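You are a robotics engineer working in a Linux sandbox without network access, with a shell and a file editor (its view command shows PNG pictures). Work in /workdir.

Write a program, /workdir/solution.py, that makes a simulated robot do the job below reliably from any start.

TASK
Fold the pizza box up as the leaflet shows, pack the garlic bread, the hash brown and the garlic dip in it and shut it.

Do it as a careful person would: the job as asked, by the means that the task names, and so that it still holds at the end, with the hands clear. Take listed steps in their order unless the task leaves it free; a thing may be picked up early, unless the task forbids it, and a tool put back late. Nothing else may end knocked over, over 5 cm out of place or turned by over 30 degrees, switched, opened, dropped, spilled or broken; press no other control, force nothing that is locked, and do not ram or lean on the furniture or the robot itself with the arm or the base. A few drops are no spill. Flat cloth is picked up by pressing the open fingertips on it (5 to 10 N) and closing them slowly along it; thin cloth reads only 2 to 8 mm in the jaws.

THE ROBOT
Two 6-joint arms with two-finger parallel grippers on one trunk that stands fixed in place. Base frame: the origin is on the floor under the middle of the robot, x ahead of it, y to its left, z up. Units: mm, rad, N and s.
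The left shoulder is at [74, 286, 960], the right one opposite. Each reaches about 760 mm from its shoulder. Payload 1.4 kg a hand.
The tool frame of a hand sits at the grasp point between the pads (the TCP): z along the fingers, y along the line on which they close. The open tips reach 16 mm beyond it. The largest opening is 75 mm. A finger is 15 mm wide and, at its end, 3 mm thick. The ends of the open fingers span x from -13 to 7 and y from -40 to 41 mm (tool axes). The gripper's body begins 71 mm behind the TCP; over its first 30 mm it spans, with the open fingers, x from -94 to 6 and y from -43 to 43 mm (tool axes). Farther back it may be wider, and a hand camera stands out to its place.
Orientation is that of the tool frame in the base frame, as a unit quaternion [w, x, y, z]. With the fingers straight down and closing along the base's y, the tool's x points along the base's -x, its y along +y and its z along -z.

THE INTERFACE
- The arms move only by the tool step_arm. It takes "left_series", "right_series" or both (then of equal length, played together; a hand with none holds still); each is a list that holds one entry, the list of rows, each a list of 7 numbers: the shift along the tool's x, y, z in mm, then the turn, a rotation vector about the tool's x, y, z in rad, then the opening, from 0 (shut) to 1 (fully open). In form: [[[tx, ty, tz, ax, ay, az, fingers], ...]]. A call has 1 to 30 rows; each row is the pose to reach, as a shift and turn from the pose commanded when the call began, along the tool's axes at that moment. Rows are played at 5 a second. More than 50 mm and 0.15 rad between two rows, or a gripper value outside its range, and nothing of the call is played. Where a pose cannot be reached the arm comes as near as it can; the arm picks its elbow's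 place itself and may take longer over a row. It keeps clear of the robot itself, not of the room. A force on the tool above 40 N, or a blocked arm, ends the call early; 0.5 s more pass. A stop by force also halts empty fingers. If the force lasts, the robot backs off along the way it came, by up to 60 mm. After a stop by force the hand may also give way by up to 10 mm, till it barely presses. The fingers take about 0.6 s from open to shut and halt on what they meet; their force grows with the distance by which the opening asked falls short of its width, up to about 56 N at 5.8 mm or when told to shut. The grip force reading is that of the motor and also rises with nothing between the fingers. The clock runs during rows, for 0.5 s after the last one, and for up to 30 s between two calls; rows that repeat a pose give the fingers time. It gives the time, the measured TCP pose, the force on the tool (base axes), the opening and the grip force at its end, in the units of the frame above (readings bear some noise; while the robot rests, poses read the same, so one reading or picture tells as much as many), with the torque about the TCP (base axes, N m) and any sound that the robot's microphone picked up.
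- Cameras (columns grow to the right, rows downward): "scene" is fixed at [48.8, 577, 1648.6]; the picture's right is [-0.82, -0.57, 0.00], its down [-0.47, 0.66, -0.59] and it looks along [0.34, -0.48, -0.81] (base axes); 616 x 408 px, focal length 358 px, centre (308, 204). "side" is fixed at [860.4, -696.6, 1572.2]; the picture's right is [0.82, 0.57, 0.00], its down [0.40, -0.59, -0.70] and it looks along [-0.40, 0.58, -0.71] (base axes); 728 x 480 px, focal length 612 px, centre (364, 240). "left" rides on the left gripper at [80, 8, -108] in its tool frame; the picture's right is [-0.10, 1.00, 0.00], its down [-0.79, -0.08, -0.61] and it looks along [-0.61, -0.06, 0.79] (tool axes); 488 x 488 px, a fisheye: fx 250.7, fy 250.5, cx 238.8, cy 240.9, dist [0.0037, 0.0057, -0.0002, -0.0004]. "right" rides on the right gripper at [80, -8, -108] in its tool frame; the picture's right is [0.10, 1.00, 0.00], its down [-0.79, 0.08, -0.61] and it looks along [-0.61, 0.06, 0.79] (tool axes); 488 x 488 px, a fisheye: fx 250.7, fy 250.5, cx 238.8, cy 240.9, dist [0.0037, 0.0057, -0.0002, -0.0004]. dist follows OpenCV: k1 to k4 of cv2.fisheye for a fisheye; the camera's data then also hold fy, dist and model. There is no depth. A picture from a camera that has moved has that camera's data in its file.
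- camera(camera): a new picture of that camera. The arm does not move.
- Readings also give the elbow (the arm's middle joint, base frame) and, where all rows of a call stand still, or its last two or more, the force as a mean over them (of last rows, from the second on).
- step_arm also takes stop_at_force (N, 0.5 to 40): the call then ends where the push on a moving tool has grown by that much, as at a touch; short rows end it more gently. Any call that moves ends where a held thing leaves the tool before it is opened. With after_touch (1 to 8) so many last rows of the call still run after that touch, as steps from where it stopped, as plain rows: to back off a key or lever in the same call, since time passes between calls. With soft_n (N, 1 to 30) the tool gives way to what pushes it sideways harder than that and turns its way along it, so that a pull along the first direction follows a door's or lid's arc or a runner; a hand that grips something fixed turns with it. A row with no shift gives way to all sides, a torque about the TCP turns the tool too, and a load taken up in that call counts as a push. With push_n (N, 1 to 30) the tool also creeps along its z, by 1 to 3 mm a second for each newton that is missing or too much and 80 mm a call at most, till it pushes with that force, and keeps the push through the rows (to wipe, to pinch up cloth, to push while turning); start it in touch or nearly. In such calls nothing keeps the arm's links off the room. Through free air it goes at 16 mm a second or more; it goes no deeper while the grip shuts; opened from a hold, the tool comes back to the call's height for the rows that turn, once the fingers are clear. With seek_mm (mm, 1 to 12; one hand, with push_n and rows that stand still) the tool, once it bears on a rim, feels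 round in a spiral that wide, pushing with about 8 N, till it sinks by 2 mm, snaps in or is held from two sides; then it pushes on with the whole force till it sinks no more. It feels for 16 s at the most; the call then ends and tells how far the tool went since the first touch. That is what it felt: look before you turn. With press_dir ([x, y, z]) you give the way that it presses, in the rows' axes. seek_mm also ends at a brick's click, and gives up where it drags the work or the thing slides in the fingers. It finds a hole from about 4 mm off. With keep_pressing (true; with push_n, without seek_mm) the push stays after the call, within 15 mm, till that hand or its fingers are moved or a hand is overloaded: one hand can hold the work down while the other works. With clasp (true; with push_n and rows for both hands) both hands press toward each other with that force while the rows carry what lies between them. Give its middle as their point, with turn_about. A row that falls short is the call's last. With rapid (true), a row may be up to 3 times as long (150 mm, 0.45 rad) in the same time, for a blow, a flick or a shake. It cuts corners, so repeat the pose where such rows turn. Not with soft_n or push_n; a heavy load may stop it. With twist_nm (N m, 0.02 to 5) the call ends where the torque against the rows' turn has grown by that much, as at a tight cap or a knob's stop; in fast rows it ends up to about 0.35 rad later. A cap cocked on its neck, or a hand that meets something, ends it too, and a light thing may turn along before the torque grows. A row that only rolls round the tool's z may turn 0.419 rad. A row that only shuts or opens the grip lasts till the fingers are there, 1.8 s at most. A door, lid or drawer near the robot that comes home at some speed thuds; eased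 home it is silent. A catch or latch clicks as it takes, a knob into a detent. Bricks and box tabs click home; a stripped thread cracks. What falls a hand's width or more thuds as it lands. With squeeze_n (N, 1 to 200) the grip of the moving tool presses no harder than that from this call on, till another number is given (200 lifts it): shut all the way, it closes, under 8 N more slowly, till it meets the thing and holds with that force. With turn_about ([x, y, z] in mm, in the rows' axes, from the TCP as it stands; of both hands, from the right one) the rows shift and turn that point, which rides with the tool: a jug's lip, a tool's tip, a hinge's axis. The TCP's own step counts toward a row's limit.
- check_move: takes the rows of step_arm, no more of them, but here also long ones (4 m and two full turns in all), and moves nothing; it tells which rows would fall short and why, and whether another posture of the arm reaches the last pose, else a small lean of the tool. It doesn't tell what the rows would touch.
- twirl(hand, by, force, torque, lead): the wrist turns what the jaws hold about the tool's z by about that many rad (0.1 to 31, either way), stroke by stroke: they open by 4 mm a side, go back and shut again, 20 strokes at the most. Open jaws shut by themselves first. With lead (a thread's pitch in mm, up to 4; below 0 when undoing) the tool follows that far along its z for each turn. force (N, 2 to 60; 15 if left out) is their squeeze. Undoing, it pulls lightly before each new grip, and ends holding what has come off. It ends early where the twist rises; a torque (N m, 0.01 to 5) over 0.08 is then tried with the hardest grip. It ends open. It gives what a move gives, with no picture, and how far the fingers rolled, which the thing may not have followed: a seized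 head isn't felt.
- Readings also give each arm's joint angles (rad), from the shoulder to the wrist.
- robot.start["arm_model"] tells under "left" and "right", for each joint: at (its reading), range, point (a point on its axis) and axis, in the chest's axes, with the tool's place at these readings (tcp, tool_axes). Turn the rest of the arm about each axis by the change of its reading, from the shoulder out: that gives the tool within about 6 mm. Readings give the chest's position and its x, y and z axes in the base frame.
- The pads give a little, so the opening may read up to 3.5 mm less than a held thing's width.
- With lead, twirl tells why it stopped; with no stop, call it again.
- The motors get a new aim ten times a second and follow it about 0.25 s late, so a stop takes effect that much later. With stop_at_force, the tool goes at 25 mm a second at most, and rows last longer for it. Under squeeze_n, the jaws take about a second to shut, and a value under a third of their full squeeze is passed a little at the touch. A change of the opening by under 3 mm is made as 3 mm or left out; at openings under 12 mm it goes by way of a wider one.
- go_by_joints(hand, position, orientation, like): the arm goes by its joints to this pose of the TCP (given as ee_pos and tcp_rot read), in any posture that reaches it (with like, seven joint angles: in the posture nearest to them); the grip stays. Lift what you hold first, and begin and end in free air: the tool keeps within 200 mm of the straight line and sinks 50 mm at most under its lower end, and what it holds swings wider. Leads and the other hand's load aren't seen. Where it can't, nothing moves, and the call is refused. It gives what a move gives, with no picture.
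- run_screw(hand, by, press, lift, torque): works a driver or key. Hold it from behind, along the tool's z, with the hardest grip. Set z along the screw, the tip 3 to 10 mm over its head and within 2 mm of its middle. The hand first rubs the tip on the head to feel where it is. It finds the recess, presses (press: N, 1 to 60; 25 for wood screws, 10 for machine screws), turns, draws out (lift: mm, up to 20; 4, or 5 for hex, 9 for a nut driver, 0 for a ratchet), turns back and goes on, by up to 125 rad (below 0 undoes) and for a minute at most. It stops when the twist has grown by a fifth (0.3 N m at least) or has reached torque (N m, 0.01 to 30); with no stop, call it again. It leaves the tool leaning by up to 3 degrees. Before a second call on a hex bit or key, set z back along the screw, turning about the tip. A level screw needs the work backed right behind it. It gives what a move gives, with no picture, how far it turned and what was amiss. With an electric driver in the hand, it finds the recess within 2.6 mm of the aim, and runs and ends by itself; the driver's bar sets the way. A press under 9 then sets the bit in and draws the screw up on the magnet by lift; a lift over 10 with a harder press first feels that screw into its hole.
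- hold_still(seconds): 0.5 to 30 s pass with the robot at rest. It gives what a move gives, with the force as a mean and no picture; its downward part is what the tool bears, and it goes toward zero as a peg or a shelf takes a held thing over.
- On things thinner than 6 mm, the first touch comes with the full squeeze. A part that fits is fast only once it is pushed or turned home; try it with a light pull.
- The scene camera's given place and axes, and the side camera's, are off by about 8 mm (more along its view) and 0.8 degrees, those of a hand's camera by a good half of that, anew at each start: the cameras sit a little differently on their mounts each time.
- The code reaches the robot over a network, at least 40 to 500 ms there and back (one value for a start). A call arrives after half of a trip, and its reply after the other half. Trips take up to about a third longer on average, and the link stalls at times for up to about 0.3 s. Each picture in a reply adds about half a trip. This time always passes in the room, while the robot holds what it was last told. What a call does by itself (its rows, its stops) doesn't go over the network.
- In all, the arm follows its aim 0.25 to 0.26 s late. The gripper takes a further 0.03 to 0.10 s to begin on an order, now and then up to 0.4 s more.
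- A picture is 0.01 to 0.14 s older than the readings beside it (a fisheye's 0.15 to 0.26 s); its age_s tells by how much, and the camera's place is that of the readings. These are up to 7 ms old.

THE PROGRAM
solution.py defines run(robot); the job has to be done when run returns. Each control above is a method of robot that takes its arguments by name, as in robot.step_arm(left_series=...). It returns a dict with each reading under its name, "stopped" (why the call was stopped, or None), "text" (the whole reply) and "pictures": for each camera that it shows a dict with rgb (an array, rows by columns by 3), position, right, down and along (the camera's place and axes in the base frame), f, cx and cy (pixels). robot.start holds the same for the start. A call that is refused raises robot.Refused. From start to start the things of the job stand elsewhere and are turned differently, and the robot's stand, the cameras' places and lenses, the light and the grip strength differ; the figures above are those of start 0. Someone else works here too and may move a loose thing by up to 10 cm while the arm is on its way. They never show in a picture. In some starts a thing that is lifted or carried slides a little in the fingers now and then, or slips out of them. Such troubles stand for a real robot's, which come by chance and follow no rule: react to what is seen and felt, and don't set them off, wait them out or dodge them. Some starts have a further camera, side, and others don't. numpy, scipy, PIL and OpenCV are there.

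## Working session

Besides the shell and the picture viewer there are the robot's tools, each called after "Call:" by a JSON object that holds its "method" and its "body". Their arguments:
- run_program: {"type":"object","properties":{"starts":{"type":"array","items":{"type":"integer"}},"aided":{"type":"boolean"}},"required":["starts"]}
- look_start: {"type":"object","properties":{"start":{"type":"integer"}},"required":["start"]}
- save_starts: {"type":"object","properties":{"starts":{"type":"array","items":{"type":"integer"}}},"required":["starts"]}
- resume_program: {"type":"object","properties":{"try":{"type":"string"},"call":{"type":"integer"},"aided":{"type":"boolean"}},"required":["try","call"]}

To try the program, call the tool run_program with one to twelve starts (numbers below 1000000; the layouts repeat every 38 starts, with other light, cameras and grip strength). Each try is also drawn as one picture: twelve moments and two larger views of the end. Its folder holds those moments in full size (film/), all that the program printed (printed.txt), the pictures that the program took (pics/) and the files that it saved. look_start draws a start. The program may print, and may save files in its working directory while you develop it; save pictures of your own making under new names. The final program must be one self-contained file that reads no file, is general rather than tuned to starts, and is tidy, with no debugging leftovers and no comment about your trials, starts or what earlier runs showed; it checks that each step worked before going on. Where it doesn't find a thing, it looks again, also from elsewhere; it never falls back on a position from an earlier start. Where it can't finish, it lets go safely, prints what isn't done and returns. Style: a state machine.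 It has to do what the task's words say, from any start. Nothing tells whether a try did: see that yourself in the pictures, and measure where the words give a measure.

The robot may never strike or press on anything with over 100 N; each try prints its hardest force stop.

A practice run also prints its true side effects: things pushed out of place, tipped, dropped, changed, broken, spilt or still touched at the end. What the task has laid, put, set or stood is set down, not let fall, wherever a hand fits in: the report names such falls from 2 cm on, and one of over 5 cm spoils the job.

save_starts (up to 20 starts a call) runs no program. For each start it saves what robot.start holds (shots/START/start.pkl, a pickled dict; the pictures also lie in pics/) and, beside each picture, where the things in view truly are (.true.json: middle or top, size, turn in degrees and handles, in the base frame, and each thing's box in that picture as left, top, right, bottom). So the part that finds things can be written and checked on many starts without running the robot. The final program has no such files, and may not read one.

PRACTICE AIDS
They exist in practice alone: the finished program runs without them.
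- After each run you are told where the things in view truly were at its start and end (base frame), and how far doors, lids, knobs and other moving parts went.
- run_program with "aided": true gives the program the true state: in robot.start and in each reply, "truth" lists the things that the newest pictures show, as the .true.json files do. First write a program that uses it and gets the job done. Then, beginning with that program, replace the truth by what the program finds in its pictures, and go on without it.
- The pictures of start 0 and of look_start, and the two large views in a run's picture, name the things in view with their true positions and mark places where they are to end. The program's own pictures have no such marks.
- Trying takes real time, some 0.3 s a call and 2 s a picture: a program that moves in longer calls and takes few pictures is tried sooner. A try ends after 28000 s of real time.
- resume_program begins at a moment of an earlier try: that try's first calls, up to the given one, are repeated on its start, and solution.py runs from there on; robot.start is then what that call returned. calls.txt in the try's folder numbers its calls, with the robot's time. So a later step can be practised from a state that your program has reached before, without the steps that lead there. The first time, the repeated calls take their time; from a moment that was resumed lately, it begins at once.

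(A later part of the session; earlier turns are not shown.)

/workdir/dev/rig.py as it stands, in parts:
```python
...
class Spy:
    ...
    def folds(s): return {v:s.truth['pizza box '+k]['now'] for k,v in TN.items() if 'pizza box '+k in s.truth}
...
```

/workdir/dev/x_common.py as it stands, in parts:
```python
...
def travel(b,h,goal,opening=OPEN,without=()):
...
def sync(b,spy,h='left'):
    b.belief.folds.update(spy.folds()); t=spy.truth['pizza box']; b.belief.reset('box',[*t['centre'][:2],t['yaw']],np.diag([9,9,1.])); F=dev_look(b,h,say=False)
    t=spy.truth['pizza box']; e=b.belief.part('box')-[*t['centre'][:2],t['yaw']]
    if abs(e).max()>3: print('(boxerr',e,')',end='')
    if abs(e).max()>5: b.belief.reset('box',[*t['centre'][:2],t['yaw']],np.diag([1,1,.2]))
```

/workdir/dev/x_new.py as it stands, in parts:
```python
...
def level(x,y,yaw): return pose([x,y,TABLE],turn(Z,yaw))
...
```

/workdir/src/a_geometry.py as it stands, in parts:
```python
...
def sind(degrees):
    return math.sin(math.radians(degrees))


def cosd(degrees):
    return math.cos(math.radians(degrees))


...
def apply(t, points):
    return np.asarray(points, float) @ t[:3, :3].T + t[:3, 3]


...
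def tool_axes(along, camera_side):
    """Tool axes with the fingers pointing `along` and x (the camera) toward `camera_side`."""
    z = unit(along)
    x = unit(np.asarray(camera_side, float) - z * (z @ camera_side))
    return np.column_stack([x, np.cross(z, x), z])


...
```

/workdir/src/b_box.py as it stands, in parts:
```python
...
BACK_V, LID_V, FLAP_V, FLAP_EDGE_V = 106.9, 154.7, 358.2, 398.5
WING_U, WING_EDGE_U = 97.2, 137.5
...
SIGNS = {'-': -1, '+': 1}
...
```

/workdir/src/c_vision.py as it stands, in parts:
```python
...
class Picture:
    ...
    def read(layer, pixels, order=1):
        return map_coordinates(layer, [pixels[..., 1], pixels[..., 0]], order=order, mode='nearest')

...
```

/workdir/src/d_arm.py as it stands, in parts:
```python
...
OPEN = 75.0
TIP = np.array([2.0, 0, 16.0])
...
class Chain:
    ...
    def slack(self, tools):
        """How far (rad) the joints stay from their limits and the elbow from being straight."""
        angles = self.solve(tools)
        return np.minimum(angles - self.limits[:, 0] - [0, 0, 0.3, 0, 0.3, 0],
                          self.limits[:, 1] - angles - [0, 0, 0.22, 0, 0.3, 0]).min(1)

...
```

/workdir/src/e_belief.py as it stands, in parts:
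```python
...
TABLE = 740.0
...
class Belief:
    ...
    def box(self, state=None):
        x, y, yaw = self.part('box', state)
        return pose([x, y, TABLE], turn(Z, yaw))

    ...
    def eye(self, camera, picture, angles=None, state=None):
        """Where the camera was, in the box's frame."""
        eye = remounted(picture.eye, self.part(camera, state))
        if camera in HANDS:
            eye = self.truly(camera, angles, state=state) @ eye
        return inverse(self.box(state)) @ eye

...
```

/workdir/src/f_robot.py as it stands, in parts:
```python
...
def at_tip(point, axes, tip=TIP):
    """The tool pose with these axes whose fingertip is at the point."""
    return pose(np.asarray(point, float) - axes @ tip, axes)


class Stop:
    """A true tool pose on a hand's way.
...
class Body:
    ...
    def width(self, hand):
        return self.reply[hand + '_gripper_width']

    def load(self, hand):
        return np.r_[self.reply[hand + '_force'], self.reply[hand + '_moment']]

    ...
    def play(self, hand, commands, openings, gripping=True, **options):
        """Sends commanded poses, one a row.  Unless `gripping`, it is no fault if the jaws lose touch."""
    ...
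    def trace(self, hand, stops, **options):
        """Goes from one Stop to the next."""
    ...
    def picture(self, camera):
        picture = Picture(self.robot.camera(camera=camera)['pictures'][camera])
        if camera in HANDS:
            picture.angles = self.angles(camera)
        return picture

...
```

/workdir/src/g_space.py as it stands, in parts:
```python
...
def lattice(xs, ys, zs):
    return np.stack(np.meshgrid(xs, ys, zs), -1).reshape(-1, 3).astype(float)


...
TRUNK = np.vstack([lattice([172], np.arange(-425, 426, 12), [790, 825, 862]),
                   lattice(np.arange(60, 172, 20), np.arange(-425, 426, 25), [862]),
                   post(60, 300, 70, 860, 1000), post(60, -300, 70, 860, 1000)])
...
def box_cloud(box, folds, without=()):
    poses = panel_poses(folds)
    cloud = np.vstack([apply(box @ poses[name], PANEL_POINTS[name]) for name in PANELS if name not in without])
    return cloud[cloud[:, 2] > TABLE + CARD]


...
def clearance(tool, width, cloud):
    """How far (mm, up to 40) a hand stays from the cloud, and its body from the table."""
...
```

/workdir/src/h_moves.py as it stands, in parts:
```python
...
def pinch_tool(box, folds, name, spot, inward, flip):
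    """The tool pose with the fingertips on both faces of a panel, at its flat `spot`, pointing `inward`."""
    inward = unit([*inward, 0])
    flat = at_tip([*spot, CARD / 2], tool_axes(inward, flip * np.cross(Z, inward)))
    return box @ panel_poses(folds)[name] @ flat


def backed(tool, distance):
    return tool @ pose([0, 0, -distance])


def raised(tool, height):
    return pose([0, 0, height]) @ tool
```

Call:
{"method": "resume_program", "body": {"try": "053_start35", "call": 137, "aided": true}}

```text
start 35: the program ran to its end; ended at 379 s after 9 calls; force stops 0; side effects: order box left side is still touched; picture: runs/054_start35/film.png
truly, at the start (base frame, mm): pizza box middle [405.0, 235.0, 741.0], turned -11.0 degrees; garlic bread middle [444.0, -226.0, 760.0], turned -170.0 degrees; pizza box inside top [406.0, 237.0, 743.0], turned -11.0 degrees; hash brown middle [444.0, -136.0, 759.0], turned -180.0 degrees; garlic dip middle [415.0, -56.0, 764.0], turned -162.0 degrees; pizza box left front ear middle [257.0, 129.0, 741.0], turned to -0.0 degrees (shut 90.0, open 0.0); pizza box front wall middle [380.0, 107.0, 741.0], turned to -0.0 degrees (shut 90.0, open 0.0); pizza box wall top middle [375.0, 80.0, 741.0], turned to 0.0 degrees (shut 90.0, open 0.0); pizza box inner wall middle [370.0, 53.0, 741.0], turned to 0.0 degrees (shut 90.0, open 0.0); pizza box left side middle [282.0, 259.0, 741.0], turned to 0.0 degrees (shut 90.0, open 0.0); pizza box right front ear middle [503.0, 81.0, 741.0], turned to -0.0 degrees (shut 90.0, open 0.0); order board middle [435.0, -142.0, 745.0], turned -174.0 degrees; pizza box right side middle [529.0, 211.0, 741.0], turned to 0.0 degrees (shut 90.0, open 0.0); pizza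 box left back ear middle [307.0, 387.0, 741.0], turned to 0.0 degrees (shut 90.0, open 0.0); pizza box back wall middle [431.0, 363.0, 741.0], turned to -0.0 degrees (shut 90.0, open 0.0); pizza box right back ear middle [554.0, 339.0, 741.0], turned to 0.0 degrees (shut 90.0, open 0.0)
truly, at the end (base frame, mm): pizza box middle [362.0, 187.0, 741.0], turned -15.0 degrees; garlic bread middle [444.0, -226.0, 760.0], turned -170.0 degrees; pizza box inside top [363.0, 188.0, 743.0], turned -15.0 degrees; hash brown middle [444.0, -136.0, 759.0], turned -180.0 degrees; garlic dip middle [415.0, -56.0, 764.0], turned -162.0 degrees; pizza box wall top middle [335.0, 86.0, 791.0], turned to 70.3 degrees (shut 90.0, open 0.0); pizza box left side middle [265.0, 213.0, 766.0], turned to 91.3 degrees (shut 90.0, open 0.0); pizza box left back ear middle [318.0, 310.0, 765.0], turned to 80.2 degrees (shut 90.0, open 0.0); pizza box inner wall middle [337.0, 91.0, 768.0], turned to 106.1 degrees (shut 90.0, open 0.0); pizza box front wall middle [335.0, 83.0, 766.0], turned to 89.6 degrees (shut 90.0, open 0.0); pizza box right front ear middle [405.0, 68.0, 766.0], turned to 89.6 degrees (shut 90.0, open 0.0); pizza box left front ear middle [266.0, 105.0, 765.0], turned to 89.6 degrees (shut 90.0, open 0.0); pizza box back wall middle [396.0, 313.0, 742.0], turned to 0.1 degrees (shut 90.0, open 0.0); pizza box right side middle [460.0, 160.0, 766.0], turned to 90.0 degrees (shut 90.0, open 0.0); pizza box right back ear middle [462.0, 272.0, 765.0], turned to 79.5 degrees (shut 90.0, open 0.0); pizza box left lid wing middle [317.0, 467.0, 742.0], turned to 0.3 degrees (shut 90.0, open 0.0)
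truly, parts that move: pizza box left front ear turns from 90 (shut) to 0 (open) degrees: -0 at the start, -0 to 90 on the way, 89.6 at the end; pizza box front wall turns from 90 (shut) to 0 (open) degrees: -0 at the start, -0 to 90.5 on the way, 89.6 at the end; pizza box wall top turns from 90 (shut) to 0 (open) degrees: 0 at the start, 0 to 96.8 on the way, 70.3 at the end; pizza box inner wall turns from 90 (shut) to 0 (open) degrees: 0 at the start, 0 to 109.8 on the way, 106.1 at the end; pizza box left side turns from 90 (shut) to 0 (open) degrees: 0 at the start, 0 to 91.4 on the way, 91.3 at the end; pizza box right front ear turns from 90 (shut) to 0 (open) degrees: -0 at the start, -0 to 91.4 on the way, 89.6 at the end; pizza box right side turns from 90 (shut) to 0 (open) degrees: 0 at the start, 0 to 90.1 on the way, 90 at the end; pizza box left back ear turns from 90 (shut) to 0 (open) degrees: 0 at the start, 0 to 80.2 on the way, 80.2 at the end
press -1 25
 p3 side+=90 front ear+=90 front=90 top=70 inner=106 box 362 187 -15  w74.8 [2.5 3.2 9.2]
 p8 side+=90 front ear+=90 front=90 top=70 inner=106 box 362 187 -15  w74.8 [ 2.4  3.5 12.7]
 p14 side+=90 front ear+=90 front=90 top=71 inner=106 box 362 187 -15  w74.8 [-0.7 -1.4 16.7]
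 p20 side+=90 front ear+=90 front=90 top=71 inner=106 box 362 187 -15  w75.0 [ 0.1  0.1 24.7]
 p26 side+=90 front ear+=90 front=90 top=71 inner=106 box 362 187 -15  w75.0 [ 0.2  0.3 30. ]
 -> side+=90 front ear+=90 front=90 top=70 inner=106 box 362 187 -15  w75.0 [-0.5 -1.4  1.1]
```

```bash
cd /workdir; cat > dev/e32.py <<'E'
def experiment(b,spy,h='right',u=-15):
    def say(n): F=spy.folds(); print(' '+n,'%.1f %.1f %.1f'%(F['front'],F['top'],F['inner']),'w%.1f g%.0f'%(b.width(h),b.reply[h+'_gripper_force']),b.load(h)[:3])
    C=b.commands[h]
    for q in (30,22,16,12,9,6):
        b.play(h,[C]*5,[0]*5,gripping=False,squeeze_n=q); b.picture(h); say(str(q))
E
dev/mk dev/e32.py 053_start35 133
```

```text
(no output)
```

Call:
{"method": "resume_program", "body": {"try": "053_start35", "call": 133, "aided": true}}

```text
start 35: the program ran to its end; ended at 376 s after 12 calls; force stops 0; side effects: order box front is still touched; order box inner is still touched; order box left side is still touched; picture: runs/055_start35/film.png
truly, at the start (base frame, mm): pizza box middle [405.0, 235.0, 741.0], turned -11.0 degrees; garlic bread middle [444.0, -226.0, 760.0], turned -170.0 degrees; pizza box inside top [406.0, 237.0, 743.0], turned -11.0 degrees; hash brown middle [444.0, -136.0, 759.0], turned -180.0 degrees; garlic dip middle [415.0, -56.0, 764.0], turned -162.0 degrees; pizza box left front ear middle [257.0, 129.0, 741.0], turned to -0.0 degrees (shut 90.0, open 0.0); pizza box front wall middle [380.0, 107.0, 741.0], turned to -0.0 degrees (shut 90.0, open 0.0); pizza box wall top middle [375.0, 80.0, 741.0], turned to 0.0 degrees (shut 90.0, open 0.0); pizza box inner wall middle [370.0, 53.0, 741.0], turned to 0.0 degrees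 (shut 90.0, open 0.0); pizza box left side middle [282.0, 259.0, 741.0], turned to 0.0 degrees (shut 90.0, open 0.0); pizza box right front ear middle [503.0, 81.0, 741.0], turned to -0.0 degrees (shut 90.0, open 0.0); order board middle [435.0, -142.0, 745.0], turned -174.0 degrees; pizza box right side middle [529.0, 211.0, 741.0], turned to 0.0 degrees (shut 90.0, open 0.0); pizza box left back ear middle [307.0, 387.0, 741.0], turned to 0.0 degrees (shut 90.0, open 0.0); pizza box back wall middle [431.0, 363.0, 741.0], turned to -0.0 degrees (shut 90.0, open 0.0); pizza box right back ear middle [554.0, 339.0, 741.0], turned to 0.0 degrees (shut 90.0, open 0.0)
truly, at the end (base frame, mm): pizza box middle [362.0, 187.0, 741.0], turned -15.0 degrees; garlic bread middle [444.0, -226.0, 760.0], turned -170.0 degrees; pizza box inside top [363.0, 188.0, 743.0], turned -15.0 degrees; hash brown middle [444.0, -136.0, 759.0], turned -180.0 degrees; garlic dip middle [415.0, -56.0, 764.0], turned -162.0 degrees; pizza box inner wall middle [336.0, 90.0, 768.0], turned to 104.4 degrees (shut 90.0, open 0.0); pizza box front wall middle [335.0, 84.0, 766.0], turned to 89.8 degrees (shut 90.0, open 0.0); pizza box wall top middle [335.0, 87.0, 790.0], turned to 75.9 degrees (shut 90.0, open 0.0); pizza box left front ear middle [266.0, 105.0, 765.0], turned to 89.6 degrees (shut 90.0, open 0.0); pizza box left side middle [265.0, 213.0, 766.0], turned to 91.3 degrees (shut 90.0, open 0.0); pizza box left back ear middle [318.0, 310.0, 765.0], turned to 80.2 degrees (shut 90.0, open 0.0); pizza box right front ear middle [405.0, 68.0, 766.0], turned to 89.6 degrees (shut 90.0, open 0.0); pizza box back wall middle [396.0, 313.0, 741.0], turned to 0.0 degrees (shut 90.0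, open 0.0); pizza box right side middle [460.0, 161.0, 766.0], turned to 90.0 degrees (shut 90.0, open 0.0); pizza box right back ear middle [462.0, 272.0, 765.0], turned to 79.5 degrees (shut 90.0, open 0.0); pizza box left lid wing middle [317.0, 467.0, 742.0], turned to 0.3 degrees (shut 90.0, open 0.0)
truly, parts that move: pizza box left front ear turns from 90 (shut) to 0 (open) degrees: -0 at the start, -0 to 90 on the way, 89.6 at the end; pizza box front wall turns from 90 (shut) to 0 (open) degrees: -0 at the start, -0 to 90.5 on the way, 89.8 at the end; pizza box wall top turns from 90 (shut) to 0 (open) degrees: 0 at the start, 0 to 96.8 on the way, 75.9 at the end; pizza box inner wall turns from 90 (shut) to 0 (open) degrees: 0 at the start, 0 to 109.8 on the way, 104.4 at the end; pizza box left side turns from 90 (shut) to 0 (open) degrees: 0 at the start, 0 to 91.4 on the way, 91.3 at the end; pizza box right front ear turns from 90 (shut) to 0 (open) degrees: -0 at the start, -0 to 91.4 on the way, 89.6 at the end; pizza box right side turns from 90 (shut) to 0 (open) degrees: 0 at the start, 0 to 90.1 on the way, 90 at the end; pizza box left back ear turns from 90 (shut) to 0 (open) degrees: 0 at the start, 0 to 80.2 on the way, 80.2 at the end
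 30 90.0 70.4 109.7 w8.7 g32 [ 0.3 -3.   6.2]
 22 90.0 70.6 109.5 w8.7 g22 [-0.1 -3.3  6.6]
 16 90.0 70.8 109.3 w9.0 g16 [ 0.6 -1.3  6.1]
 12 89.9 71.2 108.9 w9.0 g11 [-0.5 -2.   6.2]
 9 89.9 71.5 108.6 w9.0 g11 [ 0.7 -1.6  6.5]
 6 89.8 75.8 104.5 w9.2 g6 [ 0.7 -0.9  5.8]
```

```bash
cd /workdir; cat > dev/e32.py <<'E'
def experiment(b,spy,h='right',u=-15):
    def say(n): F=spy.folds(); print(' '+n,'%.1f %.1f %.1f'%(F['front'],F['top'],F['inner']),'w%.1f g%.0f'%(b.width(h),b.reply[h+'_gripper_force']),b.load(h)[:3],'z%.1f'%(apply(b.tool(h),TIP)[2]-TABLE))
    C=b.commands[h]; say('0'); B=b.belief.box()
    b.play(h,[C]*3+[raised(C,-k) for k in (2,4,6,6)],[0]*7,gripping=False,squeeze_n=7); b.picture(h); say('slid')
    b.play(h,[raised(C,-4)]*2+[raised(C,25),raised(C,60)],[24]*4,gripping=False,squeeze_n=7); b.picture(h); say('open')
    tool=lambda f:at_tip(apply(b.belief.box(),[0,-101,53]),tool_axes(-Z,f*B[:3,1]))
    T=tool(-1); travel(b,h,raised(T,30),OPEN)
    for p in (3,12,22):
        b.trace(h,[Stop(T,push=-p*Z,rows=3,pace=15)]); say('p%d'%p)
    b.trace(h,[Stop(raised(T,40))]); sync(b,spy,h); say('->')
E
dev/mk dev/e32.py 053_start35 133
```

```text
(no output)
```

Call:
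{"method": "resume_program", "body": {"try": "053_start35", "call": 133, "aided": true}}

```text
start 35: the program ran to its end; ended at 377 s after 10 calls; force stops 0; side effects: order box left side is still touched; picture: runs/056_start35/film.png
truly, at the start (base frame, mm): pizza box middle [405.0, 235.0, 741.0], turned -11.0 degrees; garlic bread middle [444.0, -226.0, 760.0], turned -170.0 degrees; pizza box inside top [406.0, 237.0, 743.0], turned -11.0 degrees; hash brown middle [444.0, -136.0, 759.0], turned -180.0 degrees; garlic dip middle [415.0, -56.0, 764.0], turned -162.0 degrees; pizza box left front ear middle [257.0, 129.0, 741.0], turned to -0.0 degrees (shut 90.0, open 0.0); pizza box front wall middle [380.0, 107.0, 741.0], turned to -0.0 degrees (shut 90.0, open 0.0); pizza box wall top middle [375.0, 80.0, 741.0], turned to 0.0 degrees (shut 90.0, open 0.0); pizza box inner wall middle [370.0, 53.0, 741.0], turned to 0.0 degrees (shut 90.0, open 0.0); pizza box left side middle [282.0, 259.0, 741.0], turned to 0.0 degrees (shut 90.0, open 0.0); pizza box right front ear middle [503.0, 81.0, 741.0], turned to -0.0 degrees (shut 90.0, open 0.0); order board middle [435.0, -142.0, 745.0], turned -174.0 degrees; pizza box right side middle [529.0, 211.0, 741.0], turned to 0.0 degrees (shut 90.0, open 0.0); pizza box left back ear middle [307.0, 387.0, 741.0], turned to 0.0 degrees (shut 90.0, open 0.0); pizza box back wall middle [431.0, 363.0, 741.0], turned to -0.0 degrees (shut 90.0, open 0.0); pizza box right back ear middle [554.0, 339.0, 741.0], turned to 0.0 degrees (shut 90.0, open 0.0)
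truly, at the end (base frame, mm): pizza box middle [362.0, 187.0, 741.0], turned -15.0 degrees; garlic bread middle [444.0, -226.0, 760.0], turned -170.0 degrees; pizza box inside top [363.0, 188.0, 743.0], turned -15.0 degrees; hash brown middle [444.0, -136.0, 759.0], turned -180.0 degrees; garlic dip middle [415.0, -56.0, 764.0], turned -162.0 degrees; pizza box wall top middle [336.0, 87.0, 789.0], turned to 93.3 degrees (shut 90.0, open 0.0); pizza box left side middle [265.0, 213.0, 766.0], turned to 91.3 degrees (shut 90.0, open 0.0); pizza box left back ear middle [318.0, 310.0, 765.0], turned to 80.2 degrees (shut 90.0, open 0.0); pizza box inner wall middle [336.0, 90.0, 766.0], turned to 85.9 degrees (shut 90.0, open 0.0); pizza box front wall middle [335.0, 83.0, 766.0], turned to 89.4 degrees (shut 90.0, open 0.0); pizza box back wall middle [396.0, 313.0, 741.0], turned to 0.1 degrees (shut 90.0, open 0.0); pizza box right side middle [460.0, 160.0, 766.0], turned to 90.0 degrees (shut 90.0, open 0.0); pizza box right back ear middle [462.0, 272.0, 765.0], turned to 79.5 degrees (shut 90.0, open 0.0); pizza box left lid wing middle [317.0, 467.0, 742.0], turned to 0.3 degrees (shut 90.0, open 0.0); pizza box lid middle [428.0, 434.0, 742.0], turned to -0.0 degrees (shut 90.0, open 0.0); order board middle [435.0, -142.0, 745.0], turned -174.0 degrees
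truly, parts that move: pizza box left front ear turns from 90 (shut) to 0 (open) degrees: -0 at the start, -0 to 89.6 on the way, 89.6 at the end; pizza box front wall turns from 90 (shut) to 0 (open) degrees: -0 at the start, -0 to 90 on the way, 89.4 at the end; pizza box wall top turns from 90 (shut) to 0 (open) degrees: 0 at the start, 0 to 93.3 on the way, 93.3 at the end; pizza box inner wall turns from 90 (shut) to 0 (open) degrees: 0 at the start, 0 to 109.8 on the way, 85.9 at the end; pizza box left side turns from 90 (shut) to 0 (open) degrees: 0 at the start, 0 to 91.3 on the way, 91.3 at the end; pizza box right front ear turns from 90 (shut) to 0 (open) degrees: -0 at the start, -0 to -0 on the way, -0 at the end; pizza box right side turns from 90 (shut) to 0 (open) degrees: 0 at the start, 0 to 90 on the way, 90 at the end; pizza box left back ear turns from 90 (shut) to 0 (open) degrees: 0 at the start, 0 to 80.2 on the way, 80.2 at the end
 0 90.0 70.3 109.8 w8.4 g43 [-0.3 -2.4  6.2] z15.4
SOUND heard: click, click
 slid 89.9 80.4 100.0 w9.2 g9 [ 1.  -3.1 12.5] z14.5
 open 89.5 80.2 98.8 w24.1 g0 [ 2.2  0.8 -0.4] z66.4
 p3 89.5 81.5 97.6 w75.0 g0 [0.5 2.6 5.7] z55.3
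 p12 89.4 85.5 93.6 w75.0 g0 [-0.6  0.1 14.6] z54.1
 p22 89.9 93.2 85.9 w75.0 g0 [ 1.   1.3 25.5] z53.8
 -> 89.4 93.3 85.9 w75.0 g0 [-0.3 -0.1 -0.7] z88.3
```

```bash
cd /workdir
cat src/d_arm.py src/e_belief.py; cat dev/reach.py dev/lib.py
```

```text
# --------------------------------------------------------------------------
# The arms
# --------------------------------------------------------------------------

JOINTS = [0, 1, 3, 4, 5, 6]
OPEN = 75.0
TIP = np.array([2.0, 0, 16.0])
MOTOR_STIFFNESS = np.array([230, 330, 450, 12, 12, 11.0])        # N m a rad, seen in the readings
GEAR_GIVE = np.radians([0.04, 0.04, 0.02, 0.53, 0.7, 0.5])        # rad a N m, not seen in them


class Chain:
    """An arm's six joints: a swivel, three pitch joints, and two that cross in the wrist."""

    def __init__(self, model, chest):
        self.home = np.array(model['at'])[JOINTS]
        self.limits = np.array(model['range'])[JOINTS]
        self.points = np.array(model['point'])[JOINTS] + chest
        self.axes = unit(np.array(model['axis'])[JOINTS])
        self.tool = pose(np.array(model['tcp']) + chest,
                         Rotation.from_matrix(np.array(model['tool_axes']).T).as_matrix())
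        wrist = self.points[5] + self.axes[5] * (self.axes[5] @ (self.points[4] - self.points[5]))
        self.wrist = apply(inverse(self.tool), wrist)
        self.shoulder = np.linalg.norm((self.points[1] - self.points[0])[:2]), self.points[1, 2]
        self.links = np.linalg.norm(np.diff([*self.points[1:4], wrist], axis=0), axis=1)
        angles = self.shape(self.tool[None])[0][0]
        self.signs = np.sign([self.shape(self.forward(self.home + 0.05 * e)[None])[0][0][k] - angles[k]
                              for k, e in enumerate(np.eye(6))])
        self.zero = self.home - self.signs * angles

    def unfold(self, angles):
        """The tool's pose, and each joint's point and axis."""
        link, points, axes = np.eye(4), [], []
        for point, axis, change in zip(self.points, self.axes, angles - self.home):
            points.append(apply(link, point))
            axes.append(link[:3, :3] @ axis)
            link = link @ about(point, rotation(axis * change))
        return link @ self.tool, np.array(points), np.array(axes)

    def forward(self, angles):
        return self.unfold(angles)[0]

    def shape(self, tools):
        """For many tool poses: the joints' plain angles, and shoulder, elbow, neck and wrist."""
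        wrist = tools[:, :3, :3] @ self.wrist + tools[:, :3, 3]
        foot = self.points[0] * [1, 1, 0]
        out = unit((wrist - foot) * [1, 1, 0])
        side = np.cross(Z, out)
        along, camera = tools[:, :3, 2], tools[:, :3, 0]
        pitch = np.arctan2((along * out).sum(1), -along[:, 2])
        yaw = np.arcsin((along * side).sum(1).clip(-1, 1))
        ahead = np.cos(pitch)[:, None] * out + np.sin(pitch)[:, None] * Z
        roll = np.arctan2((np.cross(ahead, along) * camera).sum(1), -(ahead * camera).sum(1))
        neck = wrist + self.links[2] * np.cross(ahead, side)
        shoulder = foot + self.shoulder[0] * out + self.shoulder[1] * Z
        reach, rise = ((neck - shoulder) * out).sum(1), neck[:, 2] - shoulder[:, 2]
        upper, fore = self.links[:2]
        bend = np.arccos(((reach ** 2 + rise ** 2 - upper ** 2 - fore ** 2) / (2 * upper * fore)).clip(-1, 1))
        lift = np.arctan2(rise, reach) + np.arctan2(fore * np.sin(bend), upper + fore * np.cos(bend))
        elbow = shoulder + upper * (np.cos(lift)[:, None] * out + np.sin(lift)[:, None] * Z)
        angles = np.column_stack([np.arctan2(out[:, 1], out[:, 0]), lift, bend, pitch - lift + bend, yaw, roll])
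        return angles, np.stack([shoulder, elbow, neck, wrist], 1)

    def solve(self, tools):
        """The joint angles for many tool poses."""
        return self.zero + self.signs * self.shape(np.asarray(tools))[0]

    def sweep(self, start, goal):
        """The tool's pose at each share of a way on which all joints turn evenly."""
        a, b = self.solve([start, goal])
        return lambda share: self.forward(a + share * (b - a))

    def slack(self, tools):
        """How far (rad) the joints stay from their limits and the elbow from being straight."""
        angles = self.solve(tools)
        return np.minimum(angles - self.limits[:, 0] - [0, 0, 0.3, 0, 0.3, 0],
                          self.limits[:, 1] - angles - [0, 0, 0.22, 0, 0.3, 0]).min(1)

    def torques(self, angles, load):
        """On each joint (N m): from the arm's weight, and from a load (force, moment round the TCP)."""
        tool, points, axes = self.unfold(angles)
        middles = [(points[1] + points[2]) / 2, (points[2] + points[3]) / 2, (points[3] + points[4]) / 2,
                   points[5], apply(tool, [-42, 0, -95])]
        weights = np.triu(np.ones((6, 5)), -1) * [12.8, 9.8, 4.4, 3.9, 6.9]
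        levers = (weights[..., None] * (np.array(middles)[None] - points[:, None])).sum(1)
        return ((np.cross(levers, -Z) * axes).sum(1) / 1000,
                ((np.cross(tool[:3, 3] - points, load[:3]) / 1000 + load[3:]) * axes).sum(1))


FINGER_PROFILE = [(16, -8, 2.0), (0, -23, 4.6), (-11, -30, 6.5), (-30, -46, 14.5), (-50, -80, 23), (-66, -92, 25)]


def finger_offset(width):
    return 0.515 * width


def hand_hulls(width):
    """Convex pieces of a hand in its tool frame: two fingers, the rail, the motor, the camera's rod."""
    hulls = []
    for sign in (-1, 1):
        finger = np.array([(x, sign * (finger_offset(width) + y), z) for z, back, thick in FINGER_PROFILE
                           for x in (6.0, back) for y in (0, thick)])
        hulls += [finger[:12], finger[8:]]
    for xs, ys, zs in (((-94, 8), (-46, 46), (-92, -62)), ((-76, -12), (-32, 32), (-165, -92)),
                       ((-12, 98), (-18, 18), (-124, -92))):
        hulls.append(np.array([(x, y, z) for x in xs for y in ys for z in zs], float))
    return hulls


def finger_outline():
    """Points on the open fingers' outline as their camera sees it: place, direction, outside, weight."""
    marks = []
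    edges = [((6, 1.76, 16), (6, 6.5, -11), Y, 8, 1), ((6, 6.5, -11), (6, 22.6, -50), Y, 10, 1),
             ((6, 0, 16), (6, 1.76, 16), Z, 1, 4),
             ((-10.1, 0, 16), (-23.2, 0, 0), -Y, 6, 1), ((-23.2, 0, 0), (-42.2, 0, -30), -Y, 8, 1)]
    for flip in ([1, -1, 1], [1, 1, 1]):
        for a, b, outside, count, weight in edges:
            a, b = (np.array([a, b]) + finger_offset(OPEN) * Y) * flip
            marks += [(a + (b - a) * (k + 1) / (count + 1), unit(b - a), outside * flip, weight)
                      for k in range(count)]
    return [np.array(column) for column in zip(*marks)]


def remounted(mount, change):
    return mount @ pose(change[:3], rotation(np.radians(change[3:])))


def fit_mount(picture, mount):
    """How a hand's camera sits off its given place, from the open fingers: change, covariance, or None."""
    places, along, outside, weights = finger_outline()
    spread = np.array([5, 5, 5, 0.3, 0.3, 0.3])

    def pixels(change, points=places):
        return picture.project(apply(inverse(remounted(mount, change)), points))

    change = np.zeros(6)
    normals = unit(pixels(change, places + along) - pixels(change))[:, ::-1] * [1, -1]
    normals *= np.sign((normals * (pixels(change, places + outside) - pixels(change))).sum(1))[:, None]
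    rise = np.dstack(np.gradient(gaussian_filter(picture.light, 1.0))[::-1])
    tries = np.mgrid[-15:16, -15:16, -18:19:3].reshape(3, -1).T
    spots = np.rint(picture.project(apply(inverse(mount), places) - tries[:, None])).astype(int)
    change[:3] = tries[((rise[spots[..., 1], spots[..., 0]] * normals).sum(2).clip(0, 0.15) @ weights).argmax()]
    grey = gaussian_filter(picture.rgb.mean(2), 0.6)
    for reach in (3, 2, 1.5):
        shifts = np.arange(-reach - 1, reach + 1.01, 0.25)
        values = picture.read(grey, pixels(change)[:, None] + shifts[:, None] * normals[:, None])
        steps = values[:, 8:] - values[:, :-8]
        peaks = np.maximum(steps - 0.6 * steps.max(1, keepdims=True), 0) + 1e-9
        found = pixels(change) + (peaks @ shifts[4:-4] / peaks.sum(1))[:, None] * normals
        trust = np.sqrt(weights) * (steps.max(1) > 8) / 0.4
        fit = least_squares(lambda x: np.r_[((pixels(x) - found) * normals).sum(1) * trust, x / spread],
                            change, loss='soft_l1')
        change = fit.x
    if np.mean((np.abs(fit.fun[:-6]) < 2) & (trust > 0)) < 0.75:
        return None
    return change, np.linalg.inv(fit.jac.T @ fit.jac) + np.diag([0.4, 0.1, 1.0, 0, 0, 0])


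# --------------------------------------------------------------------------
# What is known: the box's place and folds, and the errors of arms and cameras
# --------------------------------------------------------------------------

TABLE = 740.0
NO_LOAD = np.zeros(6)


class Belief:
    """A Kalman filter.  The table's top is the reference; all else is measured against the box on it."""

    ARM = [8, 8, 8, 1, 1, 1.5, 1, 1, 2.5, 2.5, 2.5]        # the foot's shift and tilt, the joints' offsets
    MOUNT = [5, 5, 5, 0.3, 0.3, 0.3]
    FIXED = [10, 10, 14, 0.8, 0.8, 0.8]
    SPREADS = {'box': [0, 0, 0], 'left arm': ARM, 'right arm': ARM, 'left': MOUNT, 'right': MOUNT,
               'scene': FIXED, 'side': FIXED}
    NOISE = np.diag(np.square([0.6, 0.6, 0.6, 0.12, 0.12, 0.12]))

    def __init__(self, chains):
        self.chains = chains
        ends = np.cumsum([len(spread) for spread in self.SPREADS.values()])
        self.parts = {name: slice(end - len(spread), end) for (name, spread), end in zip(self.SPREADS.items(), ends)}
        self.state = np.zeros(ends[-1])
        self.covariance = np.diag(np.concatenate(list(self.SPREADS.values())) ** 2)
        self.folds = dict.fromkeys(list(PANELS)[1:], 0.0)

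    def part(self, name, state=None):
        return (self.state if state is None else state)[self.parts[name]]

    def reset(self, name, values, covariance):
        part = self.parts[name]
        self.state[part] = values
        self.covariance[part, :] = self.covariance[:, part] = 0
        self.covariance[part, part] = covariance

    def loosen(self, name, spread):
        part = self.parts[name]
        self.covariance[part, part] += np.diag(np.square(spread, dtype=float))

    def box(self, state=None):
        x, y, yaw = self.part('box', state)
        return pose([x, y, TABLE], turn(Z, yaw))

    def foot(self, hand, state=None):
        errors = self.part(hand + ' arm', state)
        return shifted(np.eye(4), np.r_[errors[:5], 0], self.chains[hand].points[0])

    def joint_errors(self, hand, angles, load, state=None):
        sag = GEAR_GIVE * sum(self.chains[hand].torques(angles, load))
        return np.radians(self.part(hand + ' arm', state)[5:]) + sag

    def truly(self, hand, angles, load=NO_LOAD, state=None):
        """The pose that takes what is read at these joint angles to where it truly is."""
        chain = self.chains[hand]
        bent = chain.forward(angles + self.joint_errors(hand, angles, load, state))
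        return self.foot(hand, state) @ bent @ inverse(chain.forward(angles))

    def order(self, hand, tool, push=NO_LOAD):
        """The pose to command, so that the tool is truly at `tool` while it exerts the load `push`."""
        chain = self.chains[hand]
        angles = chain.solve([inverse(self.foot(hand)) @ tool])[0]
        give = chain.torques(angles, push)[1] / MOTOR_STIFFNESS
        return chain.forward(angles - self.joint_errors(hand, angles, -push) + give)

    def eye(self, camera, picture, angles=None, state=None):
        """Where the camera was, in the box's frame."""
        eye = remounted(picture.eye, self.part(camera, state))
        if camera in HANDS:
            eye = self.truly(camera, angles, state=state) @ eye
        return inverse(self.box(state)) @ eye

    def slopes(self, measure, names):
        slopes = np.zeros((len(measure(self.state)), len(self.state)))
        for name in names:
            for k in range(self.parts[name].start, self.parts[name].stop):
                slopes[:, k] = (measure(self.state + 0.01 * np.eye(len(self.state))[k]) - measure(self.state)) / 0.01
        return slopes

    def fit(self, camera, picture, angles, loose, panels=None):
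        """Fits the box to a picture; `accept` then takes the result over."""
        eye = self.eye(camera, picture, angles)
        slopes = self.slopes(lambda state: shift_between(eye, self.eye(camera, picture, angles, state), eye[:3, 3]),
                             ['box', camera] + [camera + ' arm'] * (camera in HANDS))
        spread = slopes @ self.covariance @ slopes.T + self.NOISE
        picture.card_warmth = card_warmth(picture, eye, self.folds)
        fit = Fit(picture, eye, spread, self.folds, loose, panels)
        fit.gain = self.covariance @ slopes.T @ np.linalg.inv(spread)
        fit.learnt = spread - fit.covariance[:6, :6]
        fit.surprise = math.sqrt(fit.change[:6] @ np.linalg.solve(spread, fit.change[:6]))
        return fit

    def accept(self, fit):
        self.state += fit.gain @ fit.change[:6]
        self.covariance -= fit.gain @ fit.learnt @ fit.gain.T
        self.covariance = (self.covariance + self.covariance.T) / 2
        self.folds = fit.folds

    def touched(self, hand, angles, load, place, height):
        """Takes over that the point of the hand that is read to be at `place` is truly at this height."""
        def measure(state):
            return apply(self.truly(hand, angles, load, state), place)[2:]
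        self.loosen(hand + ' arm', [0, 0, 0.4] + [0] * 8)
        slopes = self.slopes(measure, [hand + ' arm'])
        gain = self.covariance @ slopes.T / (slopes @ self.covariance @ slopes.T + 0.2 ** 2)
        self.state += gain @ (height - measure(self.state))
        self.covariance -= gain @ slopes @ self.covariance
import sys,pickle
exec(open('/workdir/dev/lib.py').read()); exec(open('/workdir/dev/x_common.py').read()); exec(open('/workdir/dev/x_new.py').read())
st=pickle.load(open('/workdir/shots/0/start.pkl','rb')); CH={h:Chain(st['arm_model'][h],np.array([0,0,960.])) for h in HANDS}
def table(name,h,fn,xs=range(320,461,20),ys=range(60,361,30),yaw=0,opts=(1,-1)):
    print(name,h,'yaw',yaw,' y:',*['%4d'%y for y in ys])
    for x in xs:
        row=[]
        for y in ys:
            B=pose([x,y,740],turn(Z,yaw)); row.append(max(min(min(CH[h].slack(np.array(T)).min()*100,min(clearance(t,20,TRUNK) for t in T)),40) for T in [fn(B,f) for f in opts]))
        print(' '*(len(name)+len(h)+6),x,'  ',*['%4d'%v if v>0 else '   .' for v in row])
import glob,json,pickle,sys,time
for f in sorted(glob.glob('/workdir/src/*.py')): exec(compile(open(f).read(),f,'exec'))
np.set_printoptions(suppress=True,precision=1,linewidth=200)
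def load(f):
    d=json.load(open(f[:-3]+'json')); d['rgb']=cv2.imread(f)[...,::-1]; return Picture(d)
def overlay(pic,eye,folds,s=2,gain=1.0,extra=None):
    I=cv2.resize((255*(pic.rgb[...,::-1]/255)**(1/gain)).astype(np.uint8),None,fx=s,fy=s,interpolation=cv2.INTER_CUBIC)
    L=Lines(pic,eye,folds)
    for p,k in zip(L.pixels,L.kinds): cv2.circle(I,tuple(int(v) for v in ((p+.5)*s-.5)*8),8,[(0,0,255),(0,255,0),(255,0,0)][k],-1,cv2.LINE_AA,3)
    for c in cv2.findContours(cv2.resize(pic.usable,None,fx=s,fy=s),cv2.RETR_LIST,cv2.CHAIN_APPROX_NONE)[0]: cv2.polylines(I,[c],True,(0,255,255),1)
    return I
def grid(ims,cols):
    w=max(i.shape[1] for i in ims);h=max(i.shape[0] for i in ims); M=np.zeros((h*((len(ims)+cols-1)//cols),w*cols,3),np.uint8)
    for k,i in enumerate(ims): M[(k//cols)*h:(k//cols)*h+i.shape[0],(k%cols)*w:(k%cols)*w+i.shape[1]]=i
    return M
def topview(pic,eye,u0,v0,w,h,s,z=3):
    u,v=np.meshgrid(np.arange(int(w*s))/s+u0,np.arange(int(h*s))/s+v0)
    q=pic.project(apply(inverse(eye),np.stack([u,v,0*u+z],-1))).astype(np.float32)
    return cv2.remap(pic.rgb[...,::-1].copy(),q[...,0],q[...,1],cv2.INTER_CUBIC),pic.sees(q)
exec(open('/workdir/dev/rig.py').read())
def true_box(truth):
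    """box pose averaged over the flat panels' centres"""
    t={x['name']:x for x in truth}; b=t['pizza box']
    return pose([*b['centre'][:2],740],turn(Z,b['yaw']))
```

```bash
cd /workdir; cat > /tmp/s1.py <<'E'
exec(open('/workdir/dev/reach.py').read())
import itertools
TRAY={'side+':90,'side-':90,'front':90,'top':90,'inner':90,'front ear+':90,'front ear-':90,'back ear+':85,'back ear-':85}
def wing_tool(B,name,back,a,lam,v,flip,r=27):
    sg=SIGNS[name[-1]]; return pinch_tool(B,{'back':back,name:a},name,(sg*(WING_U+r),v),(-sg*sind(lam),-cosd(lam)),flip)
# max angle by finger thickness
B=level(380,200,0)
for lam,v in((90,300),(90,250),(70,320),(60,320),(45,325),(45,335),(30,335),(15,335)):
  for flip in(1,-1):
    row=[]
    for a in(120,130,140,145,150,155,160):
        C=box_cloud(B,{**TRAY,'back':54,'wing+':a},['wing+']); row.append(clearance(wing_tool(B,'wing+',54,a,lam,v,flip),3,C)-1.5)
    print(lam,v,flip,np.array(row))
E
python3 /tmp/s1.py
```

```text
90 300 1 [19.3 16.6 12.9 10.8  7.9  1.  -6.6]
90 300 -1 [19.3 16.6 12.9 10.8  7.9  3.4 -5. ]
90 250 1 [19.3 16.6 12.9 10.8  7.9  3.4 -5. ]
90 250 -1 [19.3 16.6 12.9 10.8  7.9  1.  -5. ]
70 320 1 [ 17.1  15.4  10.4   5.9  -0.1  -5.7 -13. ]
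70 320 -1 [17.1 15.5 12.5 10.6  6.  -0.8 -5. ]
60 320 1 [ 15.2  13.4   7.    1.2  -3.   -9.6 -15.1]
60 320 -1 [15.2 13.6 12.3 10.1  4.2 -2.3 -9.2]
45 325 1 [  5.7   2.3  -1.5  -2.9  -5.3 -10.8 -16. ]
45 325 -1 [ 14.8  13.6  11.2   5.4  -1.4  -4.2 -11.2]
45 335 1 [ 8.4  5.1  1.3 -0.7 -2.8 -7.5 -9. ]
45 335 -1 [ 12.   10.8   9.7   4.5  -0.1  -5.4 -11.7]
30 335 1 [ -3.6  -5.4  -7.6  -8.8  -8.5  -9.1 -10.4]
30 335 -1 [ 13.4  10.9   4.4   1.2  -2.6  -7.5 -11.8]
15 335 1 [ -7.8  -9.5 -10.  -10.4 -10.3 -10.8 -11.8]
15 335 -1 [13.2  9.5  3.8  1.1 -0.9 -4.6 -8.5]
```

```bash
cd /workdir; cat > /tmp/s2.py <<'E'
exec(open('/tmp/s1.py').read().split('# max')[0])
LEAF=lattice([575,600],np.arange(-100,520,15),np.arange(760,1006,20))
def search(name,h,a0,a1,boxes,lams=((90,300),(90,250),(70,320),(45,335),(20,335)),betas=(15,35,54,75,90),top=8):
    out=[]
    for box in boxes:
        B=level(*box); res=[]
        for (lam,v),f,b0,b1 in itertools.product(lams,(1,-1),betas,betas):
            if lam<80 and f*SIGNS[name[-1]]==1: continue
            T=[backed(wing_tool(B,name,b0,a0,lam,v,f),40)]+[wing_tool(B,name,b0+(b1-b0)*k,a0+(a1-a0)*k,lam,v,f) for k in np.linspace(0,1,7)]
            s=CH[h].slack(np.array(T)).min()*100
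            if s>3: res.append((min(s,min(clearance(t,5,np.vstack([TRUNK,LEAF])) for t in T)),lam,v,f,b0,b1))
        res.sort(reverse=True); r54=[r for r in res if r[4]==54]
        print(name,h,box,*[f'{r[0]:.0f}:{r[1:]}' for r in res[:2]],'| b0=54',*[f'{r[0]:.0f}:{r[1:]}' for r in r54[:2]])
if __name__=='__main__':
    boxes=[(x,190,w) for w in(-30,-10,10,30) for x in(330,380,430)]
    search('wing+','left',15,152,boxes); search('wing-','left',15,152,boxes)
E
time python3 /tmp/s2.py
```

```text
wing+ left (330, 190, -30) | b0=54
wing+ left (380, 190, -30) | b0=54
wing+ left (430, 190, -30) | b0=54
wing+ left (330, 190, -10) | b0=54
wing+ left (380, 190, -10) | b0=54
wing+ left (430, 190, -10) | b0=54
wing+ left (330, 190, 10) | b0=54
wing+ left (380, 190, 10) | b0=54
wing+ left (430, 190, 10) | b0=54
wing+ left (330, 190, 30) | b0=54
wing+ left (380, 190, 30) | b0=54
wing+ left (430, 190, 30) | b0=54
wing- left (330, 190, -30) | b0=54
wing- left (380, 190, -30) | b0=54
wing- left (430, 190, -30) | b0=54
wing- left (330, 190, -10) | b0=54
wing- left (380, 190, -10) | b0=54
wing- left (430, 190, -10) | b0=54
wing- left (330, 190, 10) | b0=54
wing- left (380, 190, 10) | b0=54
wing- left (430, 190, 10) | b0=54
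wing- left (330, 190, 30) -14:(90, 250, 1, 54, 15) -14:(90, 300, 1, 54, 35) | b0=54 -14:(90, 250, 1, 54, 15) -14:(90, 300, 1, 54, 35)
wing- left (380, 190, 30) -15:(90, 300, 1, 54, 15) -15:(90, 250, 1, 35, 15) | b0=54 -15:(90, 300, 1, 54, 15) -21:(90, 250, 1, 54, 15)
wing- left (430, 190, 30) 11:(20, 335, 1, 75, 54) 8:(20, 335, 1, 90, 54) | b0=54
real	0m17.852s
user	0m17.942s
sys	0m0.067s
```

```bash
cd /workdir; cat > /tmp/s3.py <<'E'
exec(open('/tmp/s2.py').read().split('def search')[0])
A=np.arange(0,161,10); OBS=np.vstack([TRUNK,LEAF])
def bar(h,T):
    s=CH[h].slack(np.array(T))
    return ''.join('.' if x<0.03 else '#' if clearance(t,5,OBS)>3 else 'o' for t,x in zip(T,s))
if __name__=='__main__':
  for name,h in(('wing+','left'),('wing-','left')):
    for box in((360,190,-25),(360,190,0),(360,190,25)):
      print(name,h,box,' '*3,*['beta%-13d'%b for b in(5,25,54,80)])
      for lam,v,f in((90,260,1),(90,260,-1),(60,320,0),(25,335,0)):
        f=f or -SIGNS[name[-1]]
        print('%25s'%str((lam,v,f)),*[bar(h,[wing_tool(level(*box),name,b,a,lam,v,f) for a in A]) for b in(5,25,54,80)])
E
time python3 /tmp/s3.py
```

```text
wing+ left (360, 190, -25)     beta5             beta25            beta54            beta80           
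             (90, 260, 1) .........oooo#### ........ooo###### ........o######## ............####.
            (90, 260, -1) ........o.......o ........oo#...... ........###...... .................
            (60, 320, -1) ................. ................. ........o#....... .........###.....
            (25, 335, -1) ................. ................. ................. .........##......
wing+ left (360, 190, 0)     beta5             beta25            beta54            beta80           
             (90, 260, 1) ........######### ........######### .........######.. ..............#..
            (90, 260, -1) .......o#######o. .......o#######.. .........####.... .................
            (60, 320, -1) ................. ........##....... ........####..... ..........####...
            (25, 335, -1) ................. ................. .........##...... .........####....
wing+ left (360, 190, 25)     beta5             beta25            beta54            beta80           
             (90, 260, 1) ......#######.... .......######.... ............###.. .................
            (90, 260, -1) ......#######.... .......#######... .........######.. .................
            (60, 320, -1) .......###....... .......######.... ........#######.. ...........#####.
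            (25, 335, -1) ................. ........#........ .......######.... ..........#####..
wing- left (360, 190, -25)     beta5             beta25            beta54            beta80           
             (90, 260, 1) .............o... ...........###... .........#####... ..........#......
            (90, 260, -1) ...##########.... ..############... ........#####.... .................
             (60, 320, 1) ................. .#............... ##........###.... #......#####.....
             (25, 335, 1) ................. ................. .#............... #........#####...
wing- left (360, 190, 0)     beta5             beta25            beta54            beta80           
             (90, 260, 1) .........######.. ........######... .......o#####.... .....ooo#........
            (90, 260, -1) ...#.oo#######... .......#######... .......###....... .................
             (60, 320, 1) oo............... ##.........##.... o#.....######.... ....o#####.......
             (25, 335, 1) ................. ................. #.........###.... .....#######.....
wing- left (360, 190, 25)     beta5             beta25            beta54            beta80           
             (90, 260, 1) ooo.......ooo###. ooo.....oo######. oooooooo####..... ooooo............
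            (90, 260, -1) ..........oooo##. .........ooo###.. ................. .................
             (60, 320, 1) oo#.........###.. ........oooooo#.. ....oooo#####.... ooo##............
             (25, 335, 1) ooo.............. ooo.........oo#.. ......o########.. .o########.......
real	0m1.599s
user	0m1.721s
sys	0m0.076s
```

```bash
cd /workdir; cat > /tmp/s4.py <<'E'
exec(open('/tmp/s3.py').read().split("if __name__")[0])
LV=((90,260),(90,310),(65,320),(45,335),(20,335)); BE=(10,30,54,70,90)
def rel(name,a0,a1):
    out=[]
    for (lam,v),f,b0,b1 in itertools.product(LV,(1,-1),BE,BE):
        if lam<80 and f*SIGNS[name[-1]]==1 and a1>120: continue
        I=np.eye(4); out.append(((lam,v,f,b0,b1),[backed(wing_tool(I,name,b0,a0,lam,v,f),35)]+[wing_tool(I,name,b0+(b1-b0)*k,a0+(a1-a0)*k,lam,v,f) for k in np.linspace(0,1,7)]))
    return [o[0] for o in out],np.array([o[1] for o in out])
def scan(name,h,a0,a1,y=190,only=lambda o:True):
    keys,R=rel(name,a0,a1); m=[only(k) for k in keys]; keys=[k for k in keys if only(k)]; R=R[m]; print(name,h,a0,a1,'y',y)
    for w in range(-90,46,15):
        row=[]
        for x in(320,370,420,470):
            T=level(x,y,w)@R; s=CH[h].slack(T.reshape(-1,4,4)).reshape(len(R),-1).min(1)*100; bst=(0,None)
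            for i in np.argsort(-s)[:12]:
                if s[i]<=max(3,bst[0]): break
                c=min(s[i],min(clearance(t,5,OBS) for t in T[i]))
                if c>bst[0]: bst=(c,keys[i])
            row.append('%2.0f %-24s'%(bst[0],str(bst[1]).replace(' ','')) if bst[1] else ' '*27)
        if any(r.strip() for r in row): print('%4d'%w,*row)
if __name__=='__main__':
    scan('wing+','right',25,152); scan('wing+','left',25,152); scan('wing-','left',25,152);scan('wing+','right',25,100); scan('wing-','left',25,100)
E
time python3 /tmp/s4.py
```

```text
wing+ right 25 152 y 190
wing+ left 25 152 y 190
wing- left 25 152 y 190
  30                                                         11 (20,335,1,70,54)         11 (20,335,1,70,54)        
  45                                                         14 (20,335,1,70,70)         27 (20,335,1,70,54)        
wing+ right 25 100 y 190
 -90 40 (90,260,1,70,54)         22 (65,320,1,90,90)         27 (65,320,1,90,90)          2 (90,260,1,90,90)        
 -75 40 (45,335,1,90,90)         40 (65,320,1,90,90)          1 (90,260,1,90,90)                                    
 -60 29 (65,320,1,90,90)          5 (65,320,1,90,90)                                                                
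wing- left 25 100 y 190
 -90 22 (45,335,-1,90,70)        22 (45,335,-1,90,90)        16 (45,335,-1,90,90)                                   
 -75 40 (45,335,-1,90,70)        40 (45,335,-1,90,90)        40 (45,335,-1,90,90)        31 (45,335,-1,90,90)       
 -60 40 (45,335,-1,90,70)        40 (45,335,-1,90,90)        40 (45,335,-1,90,90)        40 (45,335,-1,90,90)       
 -45 33 (45,335,-1,70,70)        40 (45,335,-1,90,70)        40 (45,335,-1,90,90)        40 (45,335,-1,90,90)       
 -30 38 (45,335,-1,70,70)        37 (45,335,-1,70,70)        40 (65,320,-1,70,54)        40 (65,320,-1,70,70)       
 -15 28 (45,335,-1,54,54)        29 (65,320,-1,54,30)        40 (65,320,-1,54,54)        32 (65,320,-1,54,54)       
   0 19 (65,320,-1,10,10)        25 (45,335,-1,30,54)        23 (45,335,-1,54,54)        26 (65,320,-1,30,30)       
  15 17 (45,335,-1,30,10)        18 (45,335,-1,10,30)        28 (45,335,-1,30,10)        33 (45,335,-1,90,30)       
  30 15 (45,335,-1,10,10)         3 (45,335,-1,10,10)        20 (20,335,-1,70,54)        37 (45,335,-1,70,30)       
  45                                                         14 (20,335,1,70,54)         21 (20,335,1,70,54)        
real	0m6.557s
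user	0m6.646s
sys	0m0.096s
```

```bash
cd /workdir; cat > /tmp/s5.py <<'E'
exec(open('/tmp/s4.py').read().split("if __name__")[0])
def flap_tool(B,back,a,lam,u,flip,r=27): return pinch_tool(B,{'back':back,'flap':a},'flap',(u,FLAP_V+r),(cosd(lam),-sind(lam)),flip)
def scanf(h,a0,a1,y=190,wings=0):
    keys=[];R=[]; I=np.eye(4)
    for (lam,u),f in itertools.product(((90,0),(90,-50),(90,50),(65,-30),(115,30),(65,40),(115,-40),(45,-60),(135,60),(20,-70),(160,70)),(1,-1)):
        c=clearance(flap_tool(level(0,0,0),54,a1,lam,u,f),3,box_cloud(level(0,0,0),{**TRAY,'back':54,'flap':a1,'wing+':wings,'wing-':wings},['flap']+list(TRAY)+['floor']))
        if c<1: continue
        for b0,b1 in itertools.product(BE,BE):
            T=[backed(flap_tool(I,b0,a0,lam,u,f),35)]+[flap_tool(I,b0+(b1-b0)*k,a0+(a1-a0)*k,lam,u,f) for k in np.linspace(0,1,7)]
            if min(clearance(level(0,0,0)@t,3,TC) for t in T[-2:])>5: keys.append((lam,u,f,b0,b1)); R.append(T)
    R=np.array(R); print('flap',h,a0,a1,'y',y,'wings',wings,len(R))
    for w in range(-90,46,15):
        row=[]
        for x in(320,370,420,470):
            T=level(x,y,w)@R; s=CH[h].slack(T.reshape(-1,4,4)).reshape(len(R),-1).min(1)*100; bst=(0,None)
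            for i in np.argsort(-s)[:12]:
                if s[i]<=max(3,bst[0]): break
                c=min(s[i],min(clearance(t,5,OBS) for t in T[i]))
                if c>bst[0]: bst=(c,keys[i])
            row.append('%2.0f %-24s'%(bst[0],str(bst[1]).replace(' ','')) if bst[1] else ' '*27)
        if any(r.strip() for r in row): print('%4d'%w,*row)
TC=box_cloud(level(0,0,0),TRAY)
if __name__=='__main__':
    scanf('left',25,150); scanf('left',25,150,wings=90); scanf('left',25,105,wings=90); scanf('right',25,150,130); scanf('left',85,150,wings=90)
    scan('wing+','right',25,105,130); scan('wing+','right',25,152,130); scan('wing+','left',85,152,130); scan('wing-','left',25,152,130)
E
time python3 /tmp/s5.py
```

```text
Traceback (most recent call last):
  File "/tmp/s5.py", line 1, in <module>
    exec(open('/tmp/s4.py').read().split("if __name__")[0])
    ~~~~^^^^^^^^^^^^^^^^^^^^^^^^^^^^^^^^^^^^^^^^^^^^^^^^^^^
  File "<string>", line 1
    exec(open('/tmp/s3.py').read().split("
                                         ^
SyntaxError: unterminated string literal (detected at line 1)

real	0m0.066s
user	0m0.037s
sys	0m0.017s
```

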